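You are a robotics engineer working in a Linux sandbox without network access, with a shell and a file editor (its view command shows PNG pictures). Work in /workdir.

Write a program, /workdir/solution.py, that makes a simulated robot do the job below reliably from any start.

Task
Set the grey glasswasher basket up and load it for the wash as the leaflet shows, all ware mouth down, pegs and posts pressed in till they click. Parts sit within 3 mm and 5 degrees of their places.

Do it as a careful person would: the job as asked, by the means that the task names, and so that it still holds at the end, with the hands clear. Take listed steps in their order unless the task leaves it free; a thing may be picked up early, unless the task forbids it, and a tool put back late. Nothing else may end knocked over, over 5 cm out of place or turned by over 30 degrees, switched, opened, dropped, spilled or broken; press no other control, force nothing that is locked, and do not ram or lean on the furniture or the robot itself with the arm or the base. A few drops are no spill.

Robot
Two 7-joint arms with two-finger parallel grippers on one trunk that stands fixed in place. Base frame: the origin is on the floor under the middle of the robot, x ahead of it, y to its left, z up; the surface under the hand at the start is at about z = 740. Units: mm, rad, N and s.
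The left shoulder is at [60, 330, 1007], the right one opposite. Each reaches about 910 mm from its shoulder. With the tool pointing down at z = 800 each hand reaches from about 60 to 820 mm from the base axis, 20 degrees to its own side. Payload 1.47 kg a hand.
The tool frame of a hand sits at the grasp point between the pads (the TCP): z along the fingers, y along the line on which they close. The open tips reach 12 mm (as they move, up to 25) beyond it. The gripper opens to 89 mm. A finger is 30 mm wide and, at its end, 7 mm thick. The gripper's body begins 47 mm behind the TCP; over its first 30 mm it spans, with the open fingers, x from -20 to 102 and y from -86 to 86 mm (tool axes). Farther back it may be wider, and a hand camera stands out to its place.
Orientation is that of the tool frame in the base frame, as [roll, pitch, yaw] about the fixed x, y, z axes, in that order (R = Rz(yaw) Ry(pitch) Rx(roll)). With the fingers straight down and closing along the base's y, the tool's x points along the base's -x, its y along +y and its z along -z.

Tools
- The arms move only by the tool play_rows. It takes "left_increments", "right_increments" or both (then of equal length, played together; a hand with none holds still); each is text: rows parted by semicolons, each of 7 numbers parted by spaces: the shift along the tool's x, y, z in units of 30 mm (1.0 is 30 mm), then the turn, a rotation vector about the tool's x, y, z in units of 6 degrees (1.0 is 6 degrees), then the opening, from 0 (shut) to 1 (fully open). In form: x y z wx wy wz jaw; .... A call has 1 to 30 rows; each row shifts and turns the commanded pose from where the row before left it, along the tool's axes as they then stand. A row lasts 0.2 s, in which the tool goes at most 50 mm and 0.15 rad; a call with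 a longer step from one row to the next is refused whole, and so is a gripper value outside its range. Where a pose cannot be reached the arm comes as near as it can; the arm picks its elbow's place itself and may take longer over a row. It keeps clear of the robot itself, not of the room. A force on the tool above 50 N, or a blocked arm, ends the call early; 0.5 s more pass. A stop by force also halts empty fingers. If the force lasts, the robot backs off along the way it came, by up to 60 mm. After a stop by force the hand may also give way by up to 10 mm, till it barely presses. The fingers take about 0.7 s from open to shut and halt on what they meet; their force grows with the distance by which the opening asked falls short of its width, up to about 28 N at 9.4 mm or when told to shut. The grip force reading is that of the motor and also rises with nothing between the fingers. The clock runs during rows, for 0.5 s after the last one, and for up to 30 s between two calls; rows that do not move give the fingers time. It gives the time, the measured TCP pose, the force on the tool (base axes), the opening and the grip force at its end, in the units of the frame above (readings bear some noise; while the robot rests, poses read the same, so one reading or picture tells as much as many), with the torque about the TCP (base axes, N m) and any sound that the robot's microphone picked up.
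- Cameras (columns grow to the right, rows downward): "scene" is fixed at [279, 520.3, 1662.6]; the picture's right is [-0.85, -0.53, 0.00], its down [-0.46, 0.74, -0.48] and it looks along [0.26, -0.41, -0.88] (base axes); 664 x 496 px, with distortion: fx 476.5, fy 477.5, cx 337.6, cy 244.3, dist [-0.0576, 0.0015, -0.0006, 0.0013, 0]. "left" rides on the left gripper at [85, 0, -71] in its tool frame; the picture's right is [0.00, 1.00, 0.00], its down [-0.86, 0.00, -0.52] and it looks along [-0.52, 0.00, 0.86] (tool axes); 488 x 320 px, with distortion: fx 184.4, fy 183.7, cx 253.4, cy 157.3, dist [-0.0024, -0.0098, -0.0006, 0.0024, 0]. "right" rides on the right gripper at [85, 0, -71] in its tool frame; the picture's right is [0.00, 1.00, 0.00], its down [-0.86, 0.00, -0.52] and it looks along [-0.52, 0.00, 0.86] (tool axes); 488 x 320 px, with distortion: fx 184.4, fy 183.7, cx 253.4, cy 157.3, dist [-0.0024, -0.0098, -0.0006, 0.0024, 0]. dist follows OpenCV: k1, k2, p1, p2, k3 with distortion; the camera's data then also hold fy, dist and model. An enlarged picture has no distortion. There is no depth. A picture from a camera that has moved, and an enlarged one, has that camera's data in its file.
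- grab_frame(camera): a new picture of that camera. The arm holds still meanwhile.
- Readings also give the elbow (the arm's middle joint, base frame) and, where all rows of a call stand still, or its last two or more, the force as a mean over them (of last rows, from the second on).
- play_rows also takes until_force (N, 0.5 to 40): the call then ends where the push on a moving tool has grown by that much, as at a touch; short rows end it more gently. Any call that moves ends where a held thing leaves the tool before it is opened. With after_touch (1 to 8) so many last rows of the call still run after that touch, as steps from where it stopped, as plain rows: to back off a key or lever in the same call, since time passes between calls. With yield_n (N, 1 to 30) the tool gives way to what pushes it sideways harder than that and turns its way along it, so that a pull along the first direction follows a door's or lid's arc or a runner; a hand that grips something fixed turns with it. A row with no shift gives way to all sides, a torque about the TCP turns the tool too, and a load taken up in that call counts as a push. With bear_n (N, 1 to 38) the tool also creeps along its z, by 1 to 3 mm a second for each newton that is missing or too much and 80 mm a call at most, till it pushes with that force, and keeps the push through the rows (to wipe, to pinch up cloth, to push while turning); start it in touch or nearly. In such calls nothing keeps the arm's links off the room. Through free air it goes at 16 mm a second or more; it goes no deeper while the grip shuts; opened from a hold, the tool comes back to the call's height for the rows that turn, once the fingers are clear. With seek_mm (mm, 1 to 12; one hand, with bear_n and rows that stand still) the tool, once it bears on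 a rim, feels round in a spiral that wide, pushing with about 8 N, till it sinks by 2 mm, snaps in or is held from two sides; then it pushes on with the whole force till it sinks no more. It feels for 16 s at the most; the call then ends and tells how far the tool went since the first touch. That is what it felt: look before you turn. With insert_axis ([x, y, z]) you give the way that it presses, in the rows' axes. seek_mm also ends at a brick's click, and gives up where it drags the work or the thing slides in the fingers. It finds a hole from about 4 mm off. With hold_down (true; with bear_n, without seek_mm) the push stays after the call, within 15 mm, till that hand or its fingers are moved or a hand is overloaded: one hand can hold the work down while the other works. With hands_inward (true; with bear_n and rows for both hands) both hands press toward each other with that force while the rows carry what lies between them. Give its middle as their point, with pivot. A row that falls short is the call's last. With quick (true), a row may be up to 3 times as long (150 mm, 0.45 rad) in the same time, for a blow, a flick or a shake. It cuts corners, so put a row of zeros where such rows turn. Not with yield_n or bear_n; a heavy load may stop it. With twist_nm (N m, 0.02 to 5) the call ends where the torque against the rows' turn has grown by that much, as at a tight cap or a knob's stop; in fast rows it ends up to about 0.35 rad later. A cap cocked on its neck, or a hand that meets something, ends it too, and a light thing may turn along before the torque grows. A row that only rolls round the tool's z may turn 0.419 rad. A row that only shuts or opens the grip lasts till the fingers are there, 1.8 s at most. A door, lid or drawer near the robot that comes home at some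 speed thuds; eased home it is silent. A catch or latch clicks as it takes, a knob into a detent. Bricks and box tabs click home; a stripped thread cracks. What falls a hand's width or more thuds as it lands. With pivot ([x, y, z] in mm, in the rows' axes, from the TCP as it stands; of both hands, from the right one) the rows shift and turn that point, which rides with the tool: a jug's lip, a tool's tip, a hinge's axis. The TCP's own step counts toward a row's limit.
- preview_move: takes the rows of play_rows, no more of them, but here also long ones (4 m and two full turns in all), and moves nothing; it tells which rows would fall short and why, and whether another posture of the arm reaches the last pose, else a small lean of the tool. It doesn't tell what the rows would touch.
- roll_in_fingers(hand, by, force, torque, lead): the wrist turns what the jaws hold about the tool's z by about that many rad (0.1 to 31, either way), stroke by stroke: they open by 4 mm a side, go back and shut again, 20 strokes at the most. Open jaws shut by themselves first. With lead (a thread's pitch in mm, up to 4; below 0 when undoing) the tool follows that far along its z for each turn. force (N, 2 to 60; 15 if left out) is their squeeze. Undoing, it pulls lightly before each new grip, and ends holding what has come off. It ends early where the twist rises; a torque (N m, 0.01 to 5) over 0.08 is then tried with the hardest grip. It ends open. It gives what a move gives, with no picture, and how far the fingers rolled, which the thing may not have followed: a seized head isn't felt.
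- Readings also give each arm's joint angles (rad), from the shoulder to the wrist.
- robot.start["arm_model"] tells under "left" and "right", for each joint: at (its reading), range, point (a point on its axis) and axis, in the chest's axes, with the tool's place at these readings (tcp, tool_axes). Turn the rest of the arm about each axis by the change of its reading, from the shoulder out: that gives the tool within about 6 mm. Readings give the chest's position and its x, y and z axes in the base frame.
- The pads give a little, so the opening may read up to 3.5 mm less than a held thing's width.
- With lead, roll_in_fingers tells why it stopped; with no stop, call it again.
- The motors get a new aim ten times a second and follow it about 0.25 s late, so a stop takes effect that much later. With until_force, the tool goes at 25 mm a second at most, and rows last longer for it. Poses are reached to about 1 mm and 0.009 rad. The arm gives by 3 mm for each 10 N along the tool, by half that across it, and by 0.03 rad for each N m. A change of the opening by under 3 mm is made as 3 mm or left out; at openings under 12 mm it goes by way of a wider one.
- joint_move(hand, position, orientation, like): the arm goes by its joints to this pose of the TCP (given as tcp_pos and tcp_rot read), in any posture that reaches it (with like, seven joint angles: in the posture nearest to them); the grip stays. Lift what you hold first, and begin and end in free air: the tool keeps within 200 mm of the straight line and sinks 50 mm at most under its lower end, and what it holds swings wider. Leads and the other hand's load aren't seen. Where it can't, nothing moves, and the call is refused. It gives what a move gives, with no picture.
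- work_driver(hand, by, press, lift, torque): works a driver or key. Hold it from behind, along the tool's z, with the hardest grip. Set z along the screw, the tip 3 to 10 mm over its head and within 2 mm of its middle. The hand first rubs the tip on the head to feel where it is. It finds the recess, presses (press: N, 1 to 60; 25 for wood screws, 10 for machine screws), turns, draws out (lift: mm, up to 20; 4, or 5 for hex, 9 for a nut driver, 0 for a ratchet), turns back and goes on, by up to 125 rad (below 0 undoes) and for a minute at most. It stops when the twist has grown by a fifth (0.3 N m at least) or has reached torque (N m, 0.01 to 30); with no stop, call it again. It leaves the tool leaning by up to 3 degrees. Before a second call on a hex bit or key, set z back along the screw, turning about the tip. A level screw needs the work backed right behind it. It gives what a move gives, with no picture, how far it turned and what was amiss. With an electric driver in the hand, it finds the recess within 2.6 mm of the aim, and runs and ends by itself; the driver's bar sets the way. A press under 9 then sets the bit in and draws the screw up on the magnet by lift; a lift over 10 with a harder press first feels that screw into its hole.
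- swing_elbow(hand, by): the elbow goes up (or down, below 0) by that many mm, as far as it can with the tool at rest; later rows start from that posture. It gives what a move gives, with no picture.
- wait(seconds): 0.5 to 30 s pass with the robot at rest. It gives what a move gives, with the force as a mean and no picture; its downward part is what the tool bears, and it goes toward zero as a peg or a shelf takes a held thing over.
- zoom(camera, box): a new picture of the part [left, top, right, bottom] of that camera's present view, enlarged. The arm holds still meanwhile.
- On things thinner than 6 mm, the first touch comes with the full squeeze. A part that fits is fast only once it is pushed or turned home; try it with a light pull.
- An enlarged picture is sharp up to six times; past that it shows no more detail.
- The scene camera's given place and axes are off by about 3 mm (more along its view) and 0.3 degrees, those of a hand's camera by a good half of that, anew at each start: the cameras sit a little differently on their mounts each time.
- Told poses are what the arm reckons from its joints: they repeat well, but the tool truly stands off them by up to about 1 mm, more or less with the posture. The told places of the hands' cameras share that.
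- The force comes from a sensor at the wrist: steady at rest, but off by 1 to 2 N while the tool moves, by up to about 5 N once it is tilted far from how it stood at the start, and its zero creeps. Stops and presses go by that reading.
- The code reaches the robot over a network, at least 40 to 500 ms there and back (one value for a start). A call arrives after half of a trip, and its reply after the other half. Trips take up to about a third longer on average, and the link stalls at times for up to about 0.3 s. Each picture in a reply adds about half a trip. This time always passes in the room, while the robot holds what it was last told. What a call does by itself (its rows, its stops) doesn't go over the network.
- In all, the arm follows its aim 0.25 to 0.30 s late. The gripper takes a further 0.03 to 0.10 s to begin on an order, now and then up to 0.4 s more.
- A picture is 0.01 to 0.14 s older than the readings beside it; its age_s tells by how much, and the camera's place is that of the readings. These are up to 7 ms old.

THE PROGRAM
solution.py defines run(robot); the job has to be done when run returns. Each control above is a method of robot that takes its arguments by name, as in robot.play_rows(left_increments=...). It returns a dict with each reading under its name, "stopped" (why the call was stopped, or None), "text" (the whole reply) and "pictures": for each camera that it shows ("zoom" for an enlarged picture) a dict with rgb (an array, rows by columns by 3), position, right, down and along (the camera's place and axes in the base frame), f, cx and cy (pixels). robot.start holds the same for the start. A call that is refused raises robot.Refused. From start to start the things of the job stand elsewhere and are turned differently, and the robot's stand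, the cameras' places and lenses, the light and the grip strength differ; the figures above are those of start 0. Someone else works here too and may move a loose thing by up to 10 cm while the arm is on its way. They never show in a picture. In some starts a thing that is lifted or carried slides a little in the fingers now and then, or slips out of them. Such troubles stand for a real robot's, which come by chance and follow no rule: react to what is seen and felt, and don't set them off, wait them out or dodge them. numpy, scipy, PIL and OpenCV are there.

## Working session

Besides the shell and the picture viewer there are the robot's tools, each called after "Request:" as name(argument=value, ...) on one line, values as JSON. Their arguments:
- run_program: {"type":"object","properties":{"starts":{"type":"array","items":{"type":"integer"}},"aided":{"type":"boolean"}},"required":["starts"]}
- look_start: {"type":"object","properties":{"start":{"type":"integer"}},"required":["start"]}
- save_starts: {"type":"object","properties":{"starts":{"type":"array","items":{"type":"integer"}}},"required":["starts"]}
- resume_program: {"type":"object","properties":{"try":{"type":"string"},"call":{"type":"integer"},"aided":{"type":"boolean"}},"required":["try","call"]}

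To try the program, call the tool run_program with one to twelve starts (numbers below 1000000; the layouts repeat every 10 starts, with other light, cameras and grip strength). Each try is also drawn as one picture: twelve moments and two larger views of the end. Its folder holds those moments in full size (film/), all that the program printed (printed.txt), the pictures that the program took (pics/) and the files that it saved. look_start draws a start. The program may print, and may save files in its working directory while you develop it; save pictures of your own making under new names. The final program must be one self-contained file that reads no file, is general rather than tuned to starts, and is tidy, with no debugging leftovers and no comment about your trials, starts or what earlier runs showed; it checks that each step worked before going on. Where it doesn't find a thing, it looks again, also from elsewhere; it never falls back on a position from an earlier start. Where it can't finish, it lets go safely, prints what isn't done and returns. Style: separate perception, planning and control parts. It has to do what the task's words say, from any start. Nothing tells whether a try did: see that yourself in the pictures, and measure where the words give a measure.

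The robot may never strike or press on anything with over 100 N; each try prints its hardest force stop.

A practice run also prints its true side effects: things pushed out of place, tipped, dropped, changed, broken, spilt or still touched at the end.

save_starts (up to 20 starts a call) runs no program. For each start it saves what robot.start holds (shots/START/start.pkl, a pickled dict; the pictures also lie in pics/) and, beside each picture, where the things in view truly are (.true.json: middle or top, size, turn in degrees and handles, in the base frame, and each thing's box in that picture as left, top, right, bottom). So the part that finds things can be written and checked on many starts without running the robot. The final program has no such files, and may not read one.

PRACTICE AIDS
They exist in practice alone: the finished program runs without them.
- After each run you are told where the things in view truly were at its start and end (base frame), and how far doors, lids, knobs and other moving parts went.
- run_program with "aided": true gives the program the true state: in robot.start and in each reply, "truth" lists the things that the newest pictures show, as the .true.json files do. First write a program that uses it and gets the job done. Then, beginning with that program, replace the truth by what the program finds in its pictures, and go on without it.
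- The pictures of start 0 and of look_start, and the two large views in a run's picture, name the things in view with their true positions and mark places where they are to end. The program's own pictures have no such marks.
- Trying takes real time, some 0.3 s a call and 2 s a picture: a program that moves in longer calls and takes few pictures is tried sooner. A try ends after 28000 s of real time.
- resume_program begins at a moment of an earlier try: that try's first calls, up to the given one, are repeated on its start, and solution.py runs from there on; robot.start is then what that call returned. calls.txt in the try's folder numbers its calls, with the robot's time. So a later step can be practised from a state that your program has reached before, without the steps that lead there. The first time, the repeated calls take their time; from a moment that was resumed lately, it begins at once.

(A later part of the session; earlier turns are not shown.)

Request:
run_program(starts=[50,51,52,53,54,55,56,57,58,59])

```text
start 50: the program ran to its end; ended at 3620 s after 1940 calls; force stops 0; side effects: none; picture: runs/021_start50/film.png
truly, at the start (base frame, mm): 
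truly, at the end (base frame, mm): long divider middle [590.0, 101.0, 771.0], turned -90.0 degrees; cross divider middle [555.0, 138.0, 771.0], turned 180.0 degrees; long divider middle [520.0, 101.0, 771.0], turned -90.0 degrees; cross divider middle [555.0, 63.0, 771.0], turned 0.0 degrees; amber water glass middle [485.0, 101.0, 785.0], turned 57.0 degrees; amber water glass middle [485.0, 174.0, 785.0], turned 47.0 degrees; amber water glass middle [485.0, 28.0, 785.0], turned 78.0 degrees; green water glass middle [555.0, 174.0, 788.0], turned 37.0 degrees; green water glass middle [555.0, 101.0, 788.0], turned 79.0 degrees; green water glass middle [555.0, 27.0, 788.0], turned 68.0 degrees; red coffee beaker middle [625.0, 101.0, 786.0], turned 65.0 degrees; red coffee beaker middle [625.0, 26.0, 786.0], turned 62.0 degrees; red coffee beaker middle [625.0, 175.0, 786.0], turned 39.0 degrees; stacking post middle [670.0, 222.0, 810.0], turned -139.0 degrees; stacking post middle [483.0, -328.0, 751.0], turned -126.0 degrees; stacking post middle [669.0, -20.0, 810.0], turned -171.0 degrees
left cross divider: the cross divider is no longer where it was
right cross divider: it did not go in
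right cross divider: it did not go in
right cross divider: it did not go in
right cross divider: it did not go in
Traceback (most recent call last):
  File "solution.py", line 2713, in run
    try: _resume(robot,*RESUME) if 'RESUME' in globals() else _run(robot)
                                                              ~~~~^^^^^^^
  File "solution.py", line 2589, in run
    Job(robot).run()
    ~~~~~~~~~~~~~~^^
  File "solution.py", line 2582, in run
    if self.persist("looking over the table", self.get_ready, tries=3) and self.work():
                                                                           ~~~~~~~~~^^
  File "solution.py", line 2570, in work
    if not self.persist(place.name, lambda: self.advance(place), lambda: place.done):
           ~~~~~~~~~~~~^^^^^^^^^^^^^^^^^^^^^^^^^^^^^^^^^^^^^^^^^^^^^^^^^^^^^^^^^^^^^
  File "solution.py", line 2468, in persist
    step()
    ~~~~^^
  File "solution.py", line 2570, in <lambda>
    if not self.persist(place.name, lambda: self.advance(place), lambda: place.done):
                                            ~~~~~~~~~~~~^^^^^^^
  File "solution.py", line 2695, in _a
    if _S['t']>3600: raise SystemError('too long')
                     ^^^^^^^^^^^^^^^^^^^^^^^^^^^^^
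SystemError: too long

real 4097 s, sim 3620 s, 29 lines

start 51: the program ran to its end; ended at 2060 s after 996 calls; force stops 0; side effects: none; picture: runs/021_start51/film.png
truly, at the start (base frame, mm): 
truly, at the end (base frame, mm): long divider middle [592.0, 1.0, 771.0], turned -90.0 degrees; cross divider middle [557.0, 38.0, 771.0], turned 180.0 degrees; long divider middle [522.0, 1.0, 771.0], turned -90.0 degrees; cross divider middle [557.0, -36.0, 771.0], turned -180.0 degrees; amber water glass middle [487.0, 75.0, 785.0], turned 50.0 degrees; amber water glass middle [485.0, 1.0, 785.0], turned 83.0 degrees; amber water glass middle [486.0, -74.0, 785.0], turned 87.0 degrees; green water glass middle [556.0, 75.0, 788.0], turned 54.0 degrees; green water glass middle [557.0, 1.0, 788.0], turned 95.0 degrees; green water glass middle [557.0, -73.0, 788.0], turned 70.0 degrees; red coffee beaker middle [626.0, -74.0, 786.0], turned 89.0 degrees; red coffee beaker middle [626.0, 74.0, 786.0], turned 50.0 degrees; red coffee beaker middle [627.0, -1.0, 786.0], turned 89.0 degrees; stacking post middle [671.0, 122.0, 810.0], turned -138.0 degrees; stacking post middle [441.0, 122.0, 810.0], turned -137.0 degrees; stacking post middle [441.0, -120.0, 810.0], turned 175.0 degrees
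right red beaker: the red beaker is no longer where it was
real 2187 s, sim 2060 s, 1 lines

start 52: the program ran to its end; ended at 3733 s after 1599 calls; force stops 0; side effects: none; picture: runs/021_start52/film.png
truly, at the start (base frame, mm): 
truly, at the end (base frame, mm): long divider middle [520.0, -48.0, 771.0], turned -90.0 degrees; cross divider middle [555.0, -86.0, 771.0], turned 0.0 degrees; long divider middle [590.0, -48.0, 771.0], turned -90.0 degrees; cross divider middle [554.0, -11.0, 771.0], turned 0.0 degrees; amber water glass middle [484.0, -49.0, 785.0], turned 105.0 degrees; amber water glass middle [485.0, 24.0, 785.0], turned 53.0 degrees; amber water glass middle [485.0, -123.0, 785.0], turned 68.0 degrees; green water glass middle [555.0, -49.0, 788.0], turned 82.0 degrees; green water glass middle [554.0, 25.0, 788.0], turned 63.0 degrees; green water glass middle [554.0, -122.0, 788.0], turned 76.0 degrees; red coffee beaker middle [625.0, -122.0, 786.0], turned 79.0 degrees; red coffee beaker middle [624.0, 26.0, 786.0], turned 56.0 degrees; red coffee beaker middle [625.0, -48.0, 786.0], turned 83.0 degrees; stacking post middle [669.0, 73.0, 810.0], turned -152.0 degrees; stacking post middle [556.0, -496.0, 751.0], turned -126.0 degrees; stacking post middle [439.0, 72.0, 810.0], turned 101.0 degrees
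far long divider: the long divider is no longer where it was
near long divider: the long divider is no longer where it was
far left post: the post is no longer where it was
near right post: no post is to be found
near right post: no post is to be found
Traceback (most recent call last):
  File "solution.py", line 2713, in run
    try: _resume(robot,*RESUME) if 'RESUME' in globals() else _run(robot)
                                                              ~~~~^^^^^^^
  File "solution.py", line 2589, in run
    Job(robot).run()
    ~~~~~~~~~~~~~~^^
  File "solution.py", line 2582, in run
    if self.persist("looking over the table", self.get_ready, tries=3) and self.work():
                                                                           ~~~~~~~~~^^
  File "solution.py", line 2570, in work
    if not self.persist(place.name, lambda: self.advance(place), lambda: place.done):
           ~~~~~~~~~~~~^^^^^^^^^^^^^^^^^^^^^^^^^^^^^^^^^^^^^^^^^^^^^^^^^^^^^^^^^^^^^
  File "solution.py", line 2468, in persist
    step()
    ~~~~^^
  File "solution.py", line 2570, in <lambda>
    if not self.persist(place.name, lambda: self.advance(place), lambda: place.done):
                                            ~~~~~~~~~~~~^^^^^^^
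  File "solution.py", line 2695, in _a
    if _S['t']>3600: raise SystemError('too long')
                     ^^^^^^^^^^^^^^^^^^^^^^^^^^^^^
SystemError: too long

real 3822 s, sim 3732 s, 15 lines

start 53: the program ran to its end; ended at 1950 s after 972 calls; force stops 0; side effects: none; picture: runs/021_start53/film.png
truly, at the start (base frame, mm): long divider middle [585.0, -283.0, 771.0], turned -90.0 degrees; cross divider middle [685.0, -283.0, 771.0], turned -90.0 degrees; long divider middle [635.0, -283.0, 771.0], turned -90.0 degrees; cross divider middle [735.0, -283.0, 771.0], turned -90.0 degrees; amber water glass middle [576.0, 284.0, 781.0], turned 92.0 degrees; amber water glass middle [482.0, 200.0, 781.0], turned 92.0 degrees; amber water glass middle [671.0, 367.0, 781.0], turned 92.0 degrees; green water glass middle [476.0, 360.0, 784.0], turned 92.0 degrees; green water glass middle [579.0, 204.0, 784.0], turned 92.0 degrees; green water glass middle [674.0, 287.0, 784.0], turned 92.0 degrees; red coffee beaker middle [479.0, 280.0, 782.0], turned 92.0 degrees; red coffee beaker middle [574.0, 364.0, 782.0], turned 92.0 degrees; red coffee beaker middle [677.0, 208.0, 782.0], turned 92.0 degrees; stacking post middle [496.0, -179.0, 759.0], turned -25.0 degrees; stacking post middle [497.0, -462.0, 751.0], turned -54.0 degrees; stacking post middle [434.0, -151.0, 751.0], turned -136.0 degrees
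truly, at the end (base frame, mm): long divider middle [570.0, 2.0, 771.0], turned -90.0 degrees; cross divider middle [604.0, 38.0, 771.0], turned 180.0 degrees; long divider middle [639.0, 2.0, 771.0], turned -90.0 degrees; cross divider middle [604.0, -35.0, 771.0], turned -180.0 degrees; amber water glass middle [535.0, 75.0, 785.0], turned 50.0 degrees; amber water glass middle [535.0, -72.0, 785.0], turned 81.0 degrees; amber water glass middle [535.0, 1.0, 785.0], turned 77.0 degrees; green water glass middle [604.0, 75.0, 788.0], turned 55.0 degrees; green water glass middle [604.0, -73.0, 788.0], turned 89.0 degrees; green water glass middle [606.0, 2.0, 788.0], turned 74.0 degrees; red coffee beaker middle [674.0, -73.0, 786.0], turned 76.0 degrees; red coffee beaker middle [674.0, 1.0, 786.0], turned 35.0 degrees; red coffee beaker middle [674.0, 76.0, 786.0], turned 50.0 degrees; stacking post middle [490.0, -120.0, 810.0], turned 150.0 degrees; stacking post middle [719.0, 123.0, 810.0], turned 168.0 degrees; stacking post middle [489.0, 122.0, 810.0], turned 173.0 degrees
red peg: the red peg is no longer where it was
real 2082 s, sim 1950 s, 1 lines

start 54: the program ran to its end; ended at 2127 s after 977 calls; force stops 0; side effects: none; picture: runs/021_start54/film.png
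truly, at the start (base frame, mm): long divider middle [579.0, -272.0, 771.0], turned -88.0 degrees; cross divider middle [679.0, -269.0, 771.0], turned -88.0 degrees; long divider middle [629.0, -271.0, 771.0], turned -88.0 degrees; cross divider middle [729.0, -267.0, 771.0], turned -88.0 degrees; amber water glass middle [579.0, 277.0, 781.0], turned 87.0 degrees; amber water glass middle [476.0, 202.0, 781.0], turned 87.0 degrees; amber water glass middle [681.0, 351.0, 781.0], turned 87.0 degrees; green water glass middle [486.0, 362.0, 784.0], turned 87.0 degrees; green water glass middle [574.0, 197.0, 784.0], turned 87.0 degrees; green water glass middle [677.0, 271.0, 784.0], turned 87.0 degrees; red coffee beaker middle [481.0, 282.0, 782.0], turned 87.0 degrees; red coffee beaker middle [583.0, 357.0, 782.0], turned 87.0 degrees; red coffee beaker middle [672.0, 191.0, 782.0], turned 87.0 degrees; stacking post middle [779.0, -9.0, 751.0], turned 119.0 degrees; stacking post middle [549.0, -279.0, 759.0], turned 1.0 degrees; stacking post middle [443.0, -342.0, 759.0], turned -128.0 degrees
truly, at the end (base frame, mm): long divider middle [639.0, 1.0, 771.0], turned -90.0 degrees; cross divider middle [604.0, 38.0, 771.0], turned -180.0 degrees; long divider middle [569.0, 1.0, 771.0], turned -90.0 degrees; cross divider middle [603.0, -36.0, 771.0], turned -180.0 degrees; amber water glass middle [534.0, 1.0, 785.0], turned 97.0 degrees; amber water glass middle [535.0, 75.0, 785.0], turned 52.0 degrees; amber water glass middle [534.0, -73.0, 785.0], turned 90.0 degrees; green water glass middle [603.0, 75.0, 788.0], turned 55.0 degrees; green water glass middle [605.0, -73.0, 788.0], turned 80.0 degrees; green water glass middle [604.0, 1.0, 788.0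], turned 67.0 degrees; red coffee beaker middle [674.0, -74.0, 786.0], turned 54.0 degrees; red coffee beaker middle [674.0, 74.0, 786.0], turned 37.0 degrees; red coffee beaker middle [674.0, 1.0, 786.0], turned -15.0 degrees; stacking post middle [719.0, -120.0, 810.0], turned 157.0 degrees; stacking post middle [489.0, -120.0, 810.0], turned 143.0 degrees; stacking post middle [489.0, 122.0, 810.0], turned -152.0 degrees
left green glass: the green glass is no longer where it was
far left post: the post is no longer where it was
middle green glass: the green glass is no longer where it was
real 2271 s, sim 2127 s, 3 lines

start 55: the program ran to its end; ended at 3697 s after 1574 calls; force stops 0; side effects: gr post3 on the floor; picture: runs/021_start55/film.png
truly, at the start (base frame, mm): 
truly, at the end (base frame, mm): long divider middle [691.0, 151.0, 771.0], turned -90.0 degrees; cross divider middle [656.0, 189.0, 771.0], turned -180.0 degrees; long divider middle [621.0, 151.0, 771.0], turned -90.0 degrees; cross divider middle [656.0, 114.0, 771.0], turned 180.0 degrees; amber water glass middle [585.0, 225.0, 785.0], turned 129.0 degrees; amber water glass middle [585.0, 152.0, 785.0], turned 69.0 degrees; amber water glass middle [585.0, 77.0, 785.0], turned 88.0 degrees; green water glass middle [654.0, 77.0, 788.0], turned 69.0 degrees; green water glass middle [655.0, 225.0, 788.0], turned 90.0 degrees; green water glass middle [655.0, 152.0, 788.0], turned 127.0 degrees; red coffee beaker middle [727.0, 153.0, 786.0], turned 39.0 degrees; red coffee beaker middle [725.0, 77.0, 786.0], turned 109.0 degrees; red coffee beaker middle [725.0, 226.0, 786.0], turned 45.0 degrees; stacking post middle [770.0, 31.0, 810.0], turned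 -4.0 degrees; stacking post middle [770.0, 273.0, 810.0], turned -164.0 degrees; stacking post middle [540.0, 272.0, 810.0], turned 79.0 degrees
left cross divider: the cross divider lies where it can't be taken
middle green glass: the green glass has slipped from the fingers
near right post: the post has slipped from the fingers
near right post: no post is to be found
near right post: no post is to be found
Traceback (most recent call last):
  File "solution.py", line 2713, in run
    try: _resume(robot,*RESUME) if 'RESUME' in globals() else _run(robot)
                                                              ~~~~^^^^^^^
  File "solution.py", line 2589, in run
    Job(robot).run()
    ~~~~~~~~~~~~~~^^
  File "solution.py", line 2582, in run
    if self.persist("looking over the table", self.get_ready, tries=3) and self.work():
                                                                           ~~~~~~~~~^^
  File "solution.py", line 2570, in work
    if not self.persist(place.name, lambda: self.advance(place), lambda: place.done):
           ~~~~~~~~~~~~^^^^^^^^^^^^^^^^^^^^^^^^^^^^^^^^^^^^^^^^^^^^^^^^^^^^^^^^^^^^^
  File "solution.py", line 2468, in persist
    step()
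    ~~~~^^
  File "solution.py", line 2570, in <lambda>
    if not self.persist(place.name, lambda: self.advance(place), lambda: place.done):
                                            ~~~~~~~~~~~~^^^^^^^
  File "solution.py", line 2695, in _a
    if _S['t']>3600: raise SystemError('too long')
                     ^^^^^^^^^^^^^^^^^^^^^^^^^^^^^
SystemError: too long

real 3928 s, sim 3697 s, 14 lines

start 56: the program ran to its end; ended at 2375 s after 1109 calls; force stops 0; side effects: none; picture: runs/021_start56/film.png
truly, at the start (base frame, mm): 
truly, at the end (base frame, mm): long divider middle [541.0, 51.0, 771.0], turned -90.0 degrees; cross divider middle [507.0, 14.0, 771.0], turned 180.0 degrees; long divider middle [471.0, 51.0, 771.0], turned -90.0 degrees; cross divider middle [507.0, 89.0, 771.0], turned 0.0 degrees; amber water glass middle [437.0, 52.0, 785.0], turned 69.0 degrees; amber water glass middle [437.0, 126.0, 785.0], turned 117.0 degrees; amber water glass middle [437.0, -22.0, 785.0], turned 76.0 degrees; green water glass middle [506.0, 52.0, 788.0], turned 44.0 degrees; green water glass middle [507.0, 127.0, 788.0], turned 55.0 degrees; green water glass middle [506.0, -23.0, 788.0], turned 75.0 degrees; red coffee beaker middle [576.0, -23.0, 786.0], turned 76.0 degrees; red coffee beaker middle [577.0, 125.0, 786.0], turned 45.0 degrees; red coffee beaker middle [577.0, 51.0, 786.0], turned 72.0 degrees; stacking post middle [391.0, -69.0, 810.0], turned -136.0 degrees; stacking post middle [392.0, 173.0, 810.0], turned -147.0 degrees; stacking post middle [621.0, -70.0, 810.0], turned -172.0 degrees
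left cross divider: the cross divider has slipped from the fingers
green peg: the green peg is no longer where it was
green peg: the green peg is no longer where it was
left amber glass: the amber glass is no longer where it was
near right post: no post is to be found
real 2538 s, sim 2375 s, 5 lines

start 57: the program ran to its end; ended at 2727 s after 1381 calls; force stops 0; side effects: none; picture: runs/021_start57/film.png
truly, at the start (base frame, mm): 
truly, at the end (base frame, mm): long divider middle [570.0, 2.0, 771.0], turned -90.0 degrees; cross divider middle [605.0, 38.0, 771.0], turned 180.0 degrees; long divider middle [640.0, 2.0, 771.0], turned -90.0 degrees; cross divider middle [605.0, -35.0, 771.0], turned 180.0 degrees; amber water glass middle [535.0, 2.0, 785.0], turned 60.0 degrees; amber water glass middle [536.0, 75.0, 785.0], turned 117.0 degrees; amber water glass middle [535.0, -73.0, 785.0], turned 71.0 degrees; green water glass middle [605.0, 75.0, 788.0], turned 49.0 degrees; green water glass middle [606.0, 2.0, 788.0], turned 81.0 degrees; green water glass middle [605.0, -73.0, 788.0], turned 69.0 degrees; red coffee beaker middle [676.0, 1.0, 786.0], turned 160.0 degrees; red coffee beaker middle [676.0, 77.0, 786.0], turned 45.0 degrees; red coffee beaker middle [676.0, -73.0, 786.0], turned 75.0 degrees; stacking post middle [491.0, 123.0, 810.0], turned -173.0 degrees; stacking post middle [721.0, 122.0, 810.0], turned -55.0 degrees; stacking post middle [720.0, -120.0, 810.0], turned 15.0 degrees
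right cross divider: it did not go in
right cross divider: it did not go in
right cross divider: it did not go in
right cross divider: it did not go in
right cross divider: it did not go in
real 2988 s, sim 2727 s, 15 lines

start 58: the program ran to its end; ended at 2675 s after 1333 calls; force stops 0; side effects: none; picture: runs/021_start58/film.png
truly, at the start (base frame, mm): 
truly, at the end (base frame, mm): long divider middle [570.0, 151.0, 771.0], turned -90.0 degrees; cross divider middle [605.0, 114.0, 771.0], turned -180.0 degrees; long divider middle [641.0, 151.0, 771.0], turned -90.0 degrees; cross divider middle [605.0, 188.0, 771.0], turned -180.0 degrees; amber water glass middle [534.0, 151.0, 785.0], turned 76.0 degrees; amber water glass middle [535.0, 77.0, 785.0], turned 71.0 degrees; amber water glass middle [542.0, 234.0, 795.0], turned 16.0 degrees; green water glass middle [606.0, 151.0, 788.0], turned 76.0 degrees; green water glass middle [606.0, 77.0, 788.0], turned 85.0 degrees; green water glass middle [606.0, 225.0, 788.0], turned 39.0 degrees; red coffee beaker middle [675.0, 151.0, 786.0], turned 82.0 degrees; red coffee beaker middle [675.0, 76.0, 786.0], turned 73.0 degrees; red coffee beaker middle [676.0, 226.0, 786.0], turned 49.0 degrees; stacking post middle [747.0, -145.0, 759.0], turned -65.0 degrees; stacking post middle [421.0, -103.0, 755.0], turned -128.0 degrees; stacking post middle [431.0, 13.0, 751.0], turned 61.0 degrees
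left cross divider: the cross divider is no longer where it was
left cross divider: the cross divider is no longer where it was
left amber glass: the amber glass has slipped from the fingers
left amber glass: the amber glass is not in its place
left amber glass: the amber glass did not come between the fingers
not done: the left amber glass
not done: the far left post
not done: the far right post
not done: the near left post
not done: the near right post
real 2931 s, sim 2675 s, 30 lines

start 59: the program ran to its end; ended at 2099 s after 1012 calls; force stops 0; side effects: none; picture: runs/021_start59/film.png
truly, at the start (base frame, mm): 
truly, at the end (base frame, mm): long divider middle [590.0, 2.0, 771.0], turned 90.0 degrees; cross divider middle [556.0, 39.0, 771.0], turned 0.0 degrees; long divider middle [520.0, 2.0, 771.0], turned 90.0 degrees; cross divider middle [555.0, -35.0, 771.0], turned 0.0 degrees; amber water glass middle [485.0, 76.0, 785.0], turned 52.0 degrees; amber water glass middle [486.0, -72.0, 785.0], turned 86.0 degrees; amber water glass middle [486.0, 2.0, 785.0], turned 66.0 degrees; green water glass middle [556.0, 76.0, 788.0], turned 55.0 degrees; green water glass middle [556.0, 2.0, 788.0], turned 86.0 degrees; green water glass middle [555.0, -72.0, 788.0], turned 68.0 degrees; red coffee beaker middle [625.0, -71.0, 786.0], turned 59.0 degrees; red coffee beaker middle [626.0, 3.0, 786.0], turned 73.0 degrees; red coffee beaker middle [625.0, 76.0, 786.0], turned 49.0 degrees; stacking post middle [441.0, -119.0, 810.0], turned -74.0 degrees; stacking post middle [671.0, -118.0, 810.0], turned -4.0 degrees; stacking post middle [440.0, 123.0, 810.0], turned 149.0 degrees
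near right post: no post is to be found
real 2334 s, sim 2099 s, 1 lines
```

```bash
cd /workdir; for r in 50 52 55 56 57 58 59; do echo "== $r"; grep -v "^\[" runs/021_start$r/log.txt | grep -v "^ \|^$\|Traceback" | uniq -c | cut -c1-150; done
```

```text
== 50
      1 left cross divider: the cross divider is no longer where it was
     15 right cross divider: it did not go in
      2 right cross divider: the cross divider has shifted in the fingers
      1 right cross divider: it did not go in
      1 right cross divider: the cross divider has shifted in the fingers
      8 near right post: no post is to be found
      1 SystemError: too long
      1 real 4097 s, sim 3620 s, 29 lines
== 52
      1 far long divider: the long divider is no longer where it was
      1 near long divider: the long divider is no longer where it was
      1 far left post: the post is no longer where it was
     11 near right post: no post is to be found
      1 SystemError: too long
      1 real 3822 s, sim 3732 s, 15 lines
== 55
      1 left cross divider: the cross divider lies where it can't be taken
      1 middle green glass: the green glass has slipped from the fingers
      1 near right post: the post has slipped from the fingers
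     10 near right post: no post is to be found
      1 SystemError: too long
      1 real 3928 s, sim 3697 s, 14 lines
== 56
      1 left cross divider: the cross divider has slipped from the fingers
      2 green peg: the green peg is no longer where it was
      1 left amber glass: the amber glass is no longer where it was
      1 near right post: no post is to be found
      1 real 2538 s, sim 2375 s, 5 lines
== 57
     13 right cross divider: it did not go in
      1 right cross divider: the cross divider has shifted in the fingers
      1 right green glass: the green glass is no longer where it was
      1 real 2988 s, sim 2727 s, 15 lines
== 58
      2 left cross divider: the cross divider is no longer where it was
      1 left amber glass: the amber glass has slipped from the fingers
      1 left amber glass: the amber glass is not in its place
      1 left amber glass: the amber glass did not come between the fingers
      2 left amber glass: the amber glass is no longer where it was
     17 left amber glass: the amber glass did not come between the fingers
      1 left amber glass: no amber glass is to be found
      1 not done: the left amber glass
      1 not done: the far left post
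      1 not done: the far right post
      1 not done: the near left post
      1 not done: the near right post
      1 real 2931 s, sim 2675 s, 30 lines
== 59
      1 near right post: no post is to be found
      1 real 2334 s, sim 2099 s, 1 lines
```

```bash
cd /workdir && cat dev/ctx.py dev/off.py dev/replay.py; python dev/ctx.py "did not go in" 22 2 021_start50 | cut -c1-220
```

```text
import sys,re,collections
pat,before,count=sys.argv[1],int(sys.argv[2]),int(sys.argv[3])
for run in sys.argv[4:]:
    L=[re.sub(r' +',' ',re.sub(r'stopped in row (\d*) \(\w* hand\): the force on the tool changed by as much as was asked.*',r'touch row \1',l.rstrip())) for l in open('/workdir/runs/%s/log.txt'%run) if not re.search(r'register|support|measure_mount|stops so far: \d+$|-> \[\]',l)]
    n=0
    for i,l in enumerate(L):
        if re.search(pat,l):
            n+=1
            if n<=count: print('==',run); print('\n'.join(re.sub(r' q=\[.*?\]','',x)[:200] for x in L[max(0,i-before):i+1]))
import sys,glob,json,time,pickle
src=''.join(open(f).read() for f in sorted(glob.glob('/workdir/src/*.py')))
open('/workdir/tmp/sol_all.py','w').write(src)
sys.path.insert(0,'/workdir/tmp')
from sol_all import *
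import sol_all
np.set_printoptions(precision=2,suppress=True,linewidth=160)
def loadpic(f):
    d=json.load(open(f[:-4]+'.json')); d={k:(np.array(v,float) if isinstance(v,list) else v) for k,v in d.items()}
    d['rgb']=cv2.imread(f)[:,:,::-1].copy(); return d
def toolpose(pic):
    r,d,a=[np.array(pic[k]) for k in('right','down','along')]
    R=np.column_stack([-0.855*d-0.518*a,r,-0.518*d+0.855*a])
    return make_pose(pic['position']-R@np.array([85.5,0,-71.7]),R)
def mkview(f,gains=np.ones(3),err=np.zeros(3),w=88.9):
    p=loadpic(f); T=toolpose(p)
    return View(p,gains,err,[s.at(T) for s in finger_solids(w)+body_solids(w)])
def overlay(view,things,s=1,gamma=1.0):
    im=(255*(np.clip(view.rgb[:,:,::-1],0,255)/255)**gamma).astype(np.uint8); im=cv2.resize(im,None,fx=s,fy=s,interpolation=cv2.INTER_CUBIC)
    for t in things:
        P,_=outline(view,t); P=P[view.sees(P)]
        for u,v in view.project(P):
            x,y=int(round((u+.5)*s-.5)),int(round((v+.5)*s-.5)); im[y:y+1,x:x+1]=(255,0,255) if t.kind.colour in('green','light') else (0,255,0)
    return im
def tile(ims,n,f='/workdir/tmp/a.png'):
    h=max(i.shape[0] for i in ims); w=max(i.shape[1] for i in ims)
    T=[np.pad(i,((0,h-i.shape[0]),(0,w-i.shape[1]),(0,0))) for i in ims]
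    while len(T)%n: T.append(T[0]*0)
    cv2.imwrite(f,np.vstack([np.hstack(T[k:k+n]) for k in range(0,len(T),n)]))
def desc(t): return '%s %s ax %s yaw %.1f s=%.2f'%(t.kind.name,t.pose[:3,3].round(1),t.axis.round(2),np.degrees(yaw_of(t.pose)),t.score)
def wire(im,view,solids,col=(0,255,255),s=1):
    for so in solids:
        if so.round: segs=[np.vstack([c,c[:1]]) for c in (carry(so.pose,circle(so.half[0],24,z)) for z in(-so.half[2],so.half[2]))]
        else:
            C=so.corners(); segs=[np.linspace(C[i],C[j],12) for i in range(8) for j in range(i) if bin(i^j).count('1')==1]
        for P in segs:
            if (view.depth(P)>10).all(): cv2.polylines(im,[np.rint(((view.project(P)+.5)*s-.5)*4).astype(np.int32)],False,col,1,cv2.LINE_AA,2)
    return im
from off import *
KINDS={k.name:k for k in [BASKET,HOLDER,LONG_DIVIDER,CROSS_DIVIDER,POST]+PEGS+WARE}
class Run:
    def __init__(s,name):
        s.root='/workdir/runs/%s/'%name; s.start=pickle.load(open(s.root+'start.pkl','rb'))
        try: s.rec=pickle.load(open(s.root+'rec.pkl','rb'))[0]
        except Exception: s.rec=None
        s.chains={k:Chain(s.start,k) for k in('left','right')}; s.cache={}
    def view(s,n,eye=None):
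        d=pickle.load(open(s.root+'v/%d.pkl'%n,'rb')); v=View.__new__(View); v.__dict__.update(d)
        v.rgb=v.rgb.astype(np.float32); v.blockers=[Solid(*b) for b in v.blockers]; v._images={}
        if eye is not None: v.eye=eye
        return v
    def un(s,x):
        if isinstance(x,list): return [s.un(y) for y in x]
        if isinstance(x,tuple):
            t=x[0]
            if t=='T': return Thing(KINDS[x[1]],x[2],x[3])
            if t=='S': return Solid(*x[1:])
            if t=='V': return s.view(x[1],x[2])
            if t=='K': return KINDS.get(x[1])
            if t=='G': return Grasp(*x[1:])
            if t=='C': return s.chains[x[1]]
            if t=='P': return x
            if t=='Sc':
                sc=Scene(); sc.basket,sc.holder,sc.fixtures,sc.loose=map(s.un,x[1:5])
                for p,t in zip(sc.places,x[5]): p.thing=s.un(t)
                if len(x)>6: sc.vacated,sc.misses,sc.failed_tools=s.un(x[7]),x[8],x[9]
                return sc
        return x
    def args(s,k):
        name,a,kw,r=s.rec[k]; a=s.un(a); sc=next((x for x in a if isinstance(x,Scene)),None)
        for i,x in enumerate(a):
            if isinstance(x,tuple) and x[0]=='P': a[i]=next(p for p in sc.places if p.name==x[1])
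            if sc and isinstance(x,Thing):
                a[i]=next((t for t in sc.loose if np.allclose(t.pose,x.pose)),x)
        return a,{q:s.un(w) for q,w in kw.items()},s.un(r)
    def call(s,k):
        a,kw,r=s.args(k); return getattr(sol_all,s.rec[k][0])(*a,**kw)
    def states(s): return pickle.load(open(s.root+'states.pkl','rb'))
== 021_start50
[ 285 #174] take right -> True w=2.9 F=[0.4 0.1 0.1] (4s)
[ 287 #175] feel right [ 0. 0. 24.] 4 -> 25.00 of 24.0 f20 F=[ 0.4 0.1 -0.5] (2s)
[ 287 #175] plan_place r111 right cross divider -> [0.02 <T [555. 63.7 797.7] z[-0. -0. -1.] x[ 1. -0. -0.]>]
[ 287 #175] > seat right right cross divider <T [555. 63.7 797.7] z[-0. -0. -1.] x[ 1. -0. -0.]>
[ 296 #180] find_in_hand r114 [v66 v67] -> <cross divider [554.1 63.1 860.1] ax[-0. 0. 1.] yaw-0.1 s0.76>
[ 301 #181] ~ play_rows touch row 16
[ 302 #182] ~ play_rows touch row 6
[ 304 #183] ~ play_rows touch row 4
[ 304 #183] feel right [ -0. -0. -68.] 5 -> 29.40 of 68.0 f5 F=[ 0.4 -0.1 -0.1] (9s)
[ 306 #185] ~ play_rows touch row 5
[ 308 #186] ~ play_rows touch row 3
[ 308 #186] feel right [ -0. -0. -40.9] 5 -> 3.10 of 40.9 f5 F=[-0.1 -0.1 0.8] (4s)
[ 310 #188] ~ play_rows touch row 5
[ 311 #189] ~ play_rows touch row 4
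[ 311 #189] feel right [ -0. -0. -40.] 5 -> 2.80 of 40.0 f5 F=[0. 0.1 1.2] (5s)
[ 314 #191] ~ play_rows touch row 5
[ 315 #192] ~ play_rows touch row 3
[ 315 #192] feel right [ -0. -0. -38.7] 5 -> 1.50 of 38.7 f5 F=[0.7 0.1 1.2] (4s)
[ 317 #194] ~ play_rows touch row 5
[ 319 #195] ~ play_rows touch row 4
[ 319 #195] feel right [ -0. -0. -38.8] 5 -> 2.80 of 38.8 f5 F=[0.6 0.1 1.1] (4s)
[ 320 #196] feel right [ 0. 0. 22.] 4 -> 22.10 of 22.0 f25 F=[ 0.4 0.2 -0.5] (3s)
right cross divider: it did not go in
== 021_start50
[ 320 #196] feel right [ 0. 0. 22.] 4 -> 22.10 of 22.0 f25 F=[ 0.4 0.2 -0.5] (3s)
right cross divider: it did not go in
[ 324 #198] plan_place r115 right cross divider -> [0.44 <T [554.5 63.6 797.9] z[ 0. 0. -1.] x[-1. -0. -0.]>]
[ 324 #198] > seat right right cross divider <T [554.5 63.6 797.9] z[ 0. 0. -1.] x[-1. -0. -0.]>
[ 335 #204] find_in_hand r118 [v68 v69] -> <cross divider [556.3 64.2 857.1] ax[ 0.02 -0.01 1. ] yaw-180.0 s0.80>
[ 338 #209] find_in_hand r121 [v70 v71] -> <cross divider [554.2 63.8 849. ] ax[-0. -0.01 1. ] yaw-179.9 s0.79>
[ 341 #210] ~ play_rows touch row 9
[ 342 #211] ~ play_rows touch row 4
[ 342 #211] feel right [ -0. -0. -56.88] 5 -> 13.10 of 56.9 f5 F=[ 0.6 0. -0.4] (5s)
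[ 345 #213] ~ play_rows touch row 5
[ 346 #214] ~ play_rows touch row 4
[ 346 #214] feel right [ -0. -0. -45.96] 5 -> 4.80 of 46.0 f5 F=[ 0.3 0.1 -0.1] (4s)
[ 349 #216] ~ play_rows touch row 5
[ 350 #217] ~ play_rows touch row 4
[ 350 #217] feel right [ -0. -0. -43.58] 5 -> 3.60 of 43.6 f5 F=[0.3 0.3 1.1] (4s)
[ 352 #219] ~ play_rows touch row 4
[ 354 #220] ~ play_rows touch row 4
[ 354 #220] feel right [ -0. -0. -42.08] 5 -> 2.80 of 42.1 f5 F=[ 0.3 0.6 -0.4] (5s)
[ 356 #222] ~ play_rows touch row 5
[ 358 #223] ~ play_rows touch row 4
[ 358 #223] feel right [ -0. -0. -41.96] 5 -> 4.00 of 42.0 f5 F=[0.8 0. 0.5] (4s)
[ 359 #224] feel right [ 0. 0. 20.04] 4 -> 19.60 of 20.0 f25 F=[ 0.3 -0.1 -0.6] (3s)
right cross divider: it did not go in
```

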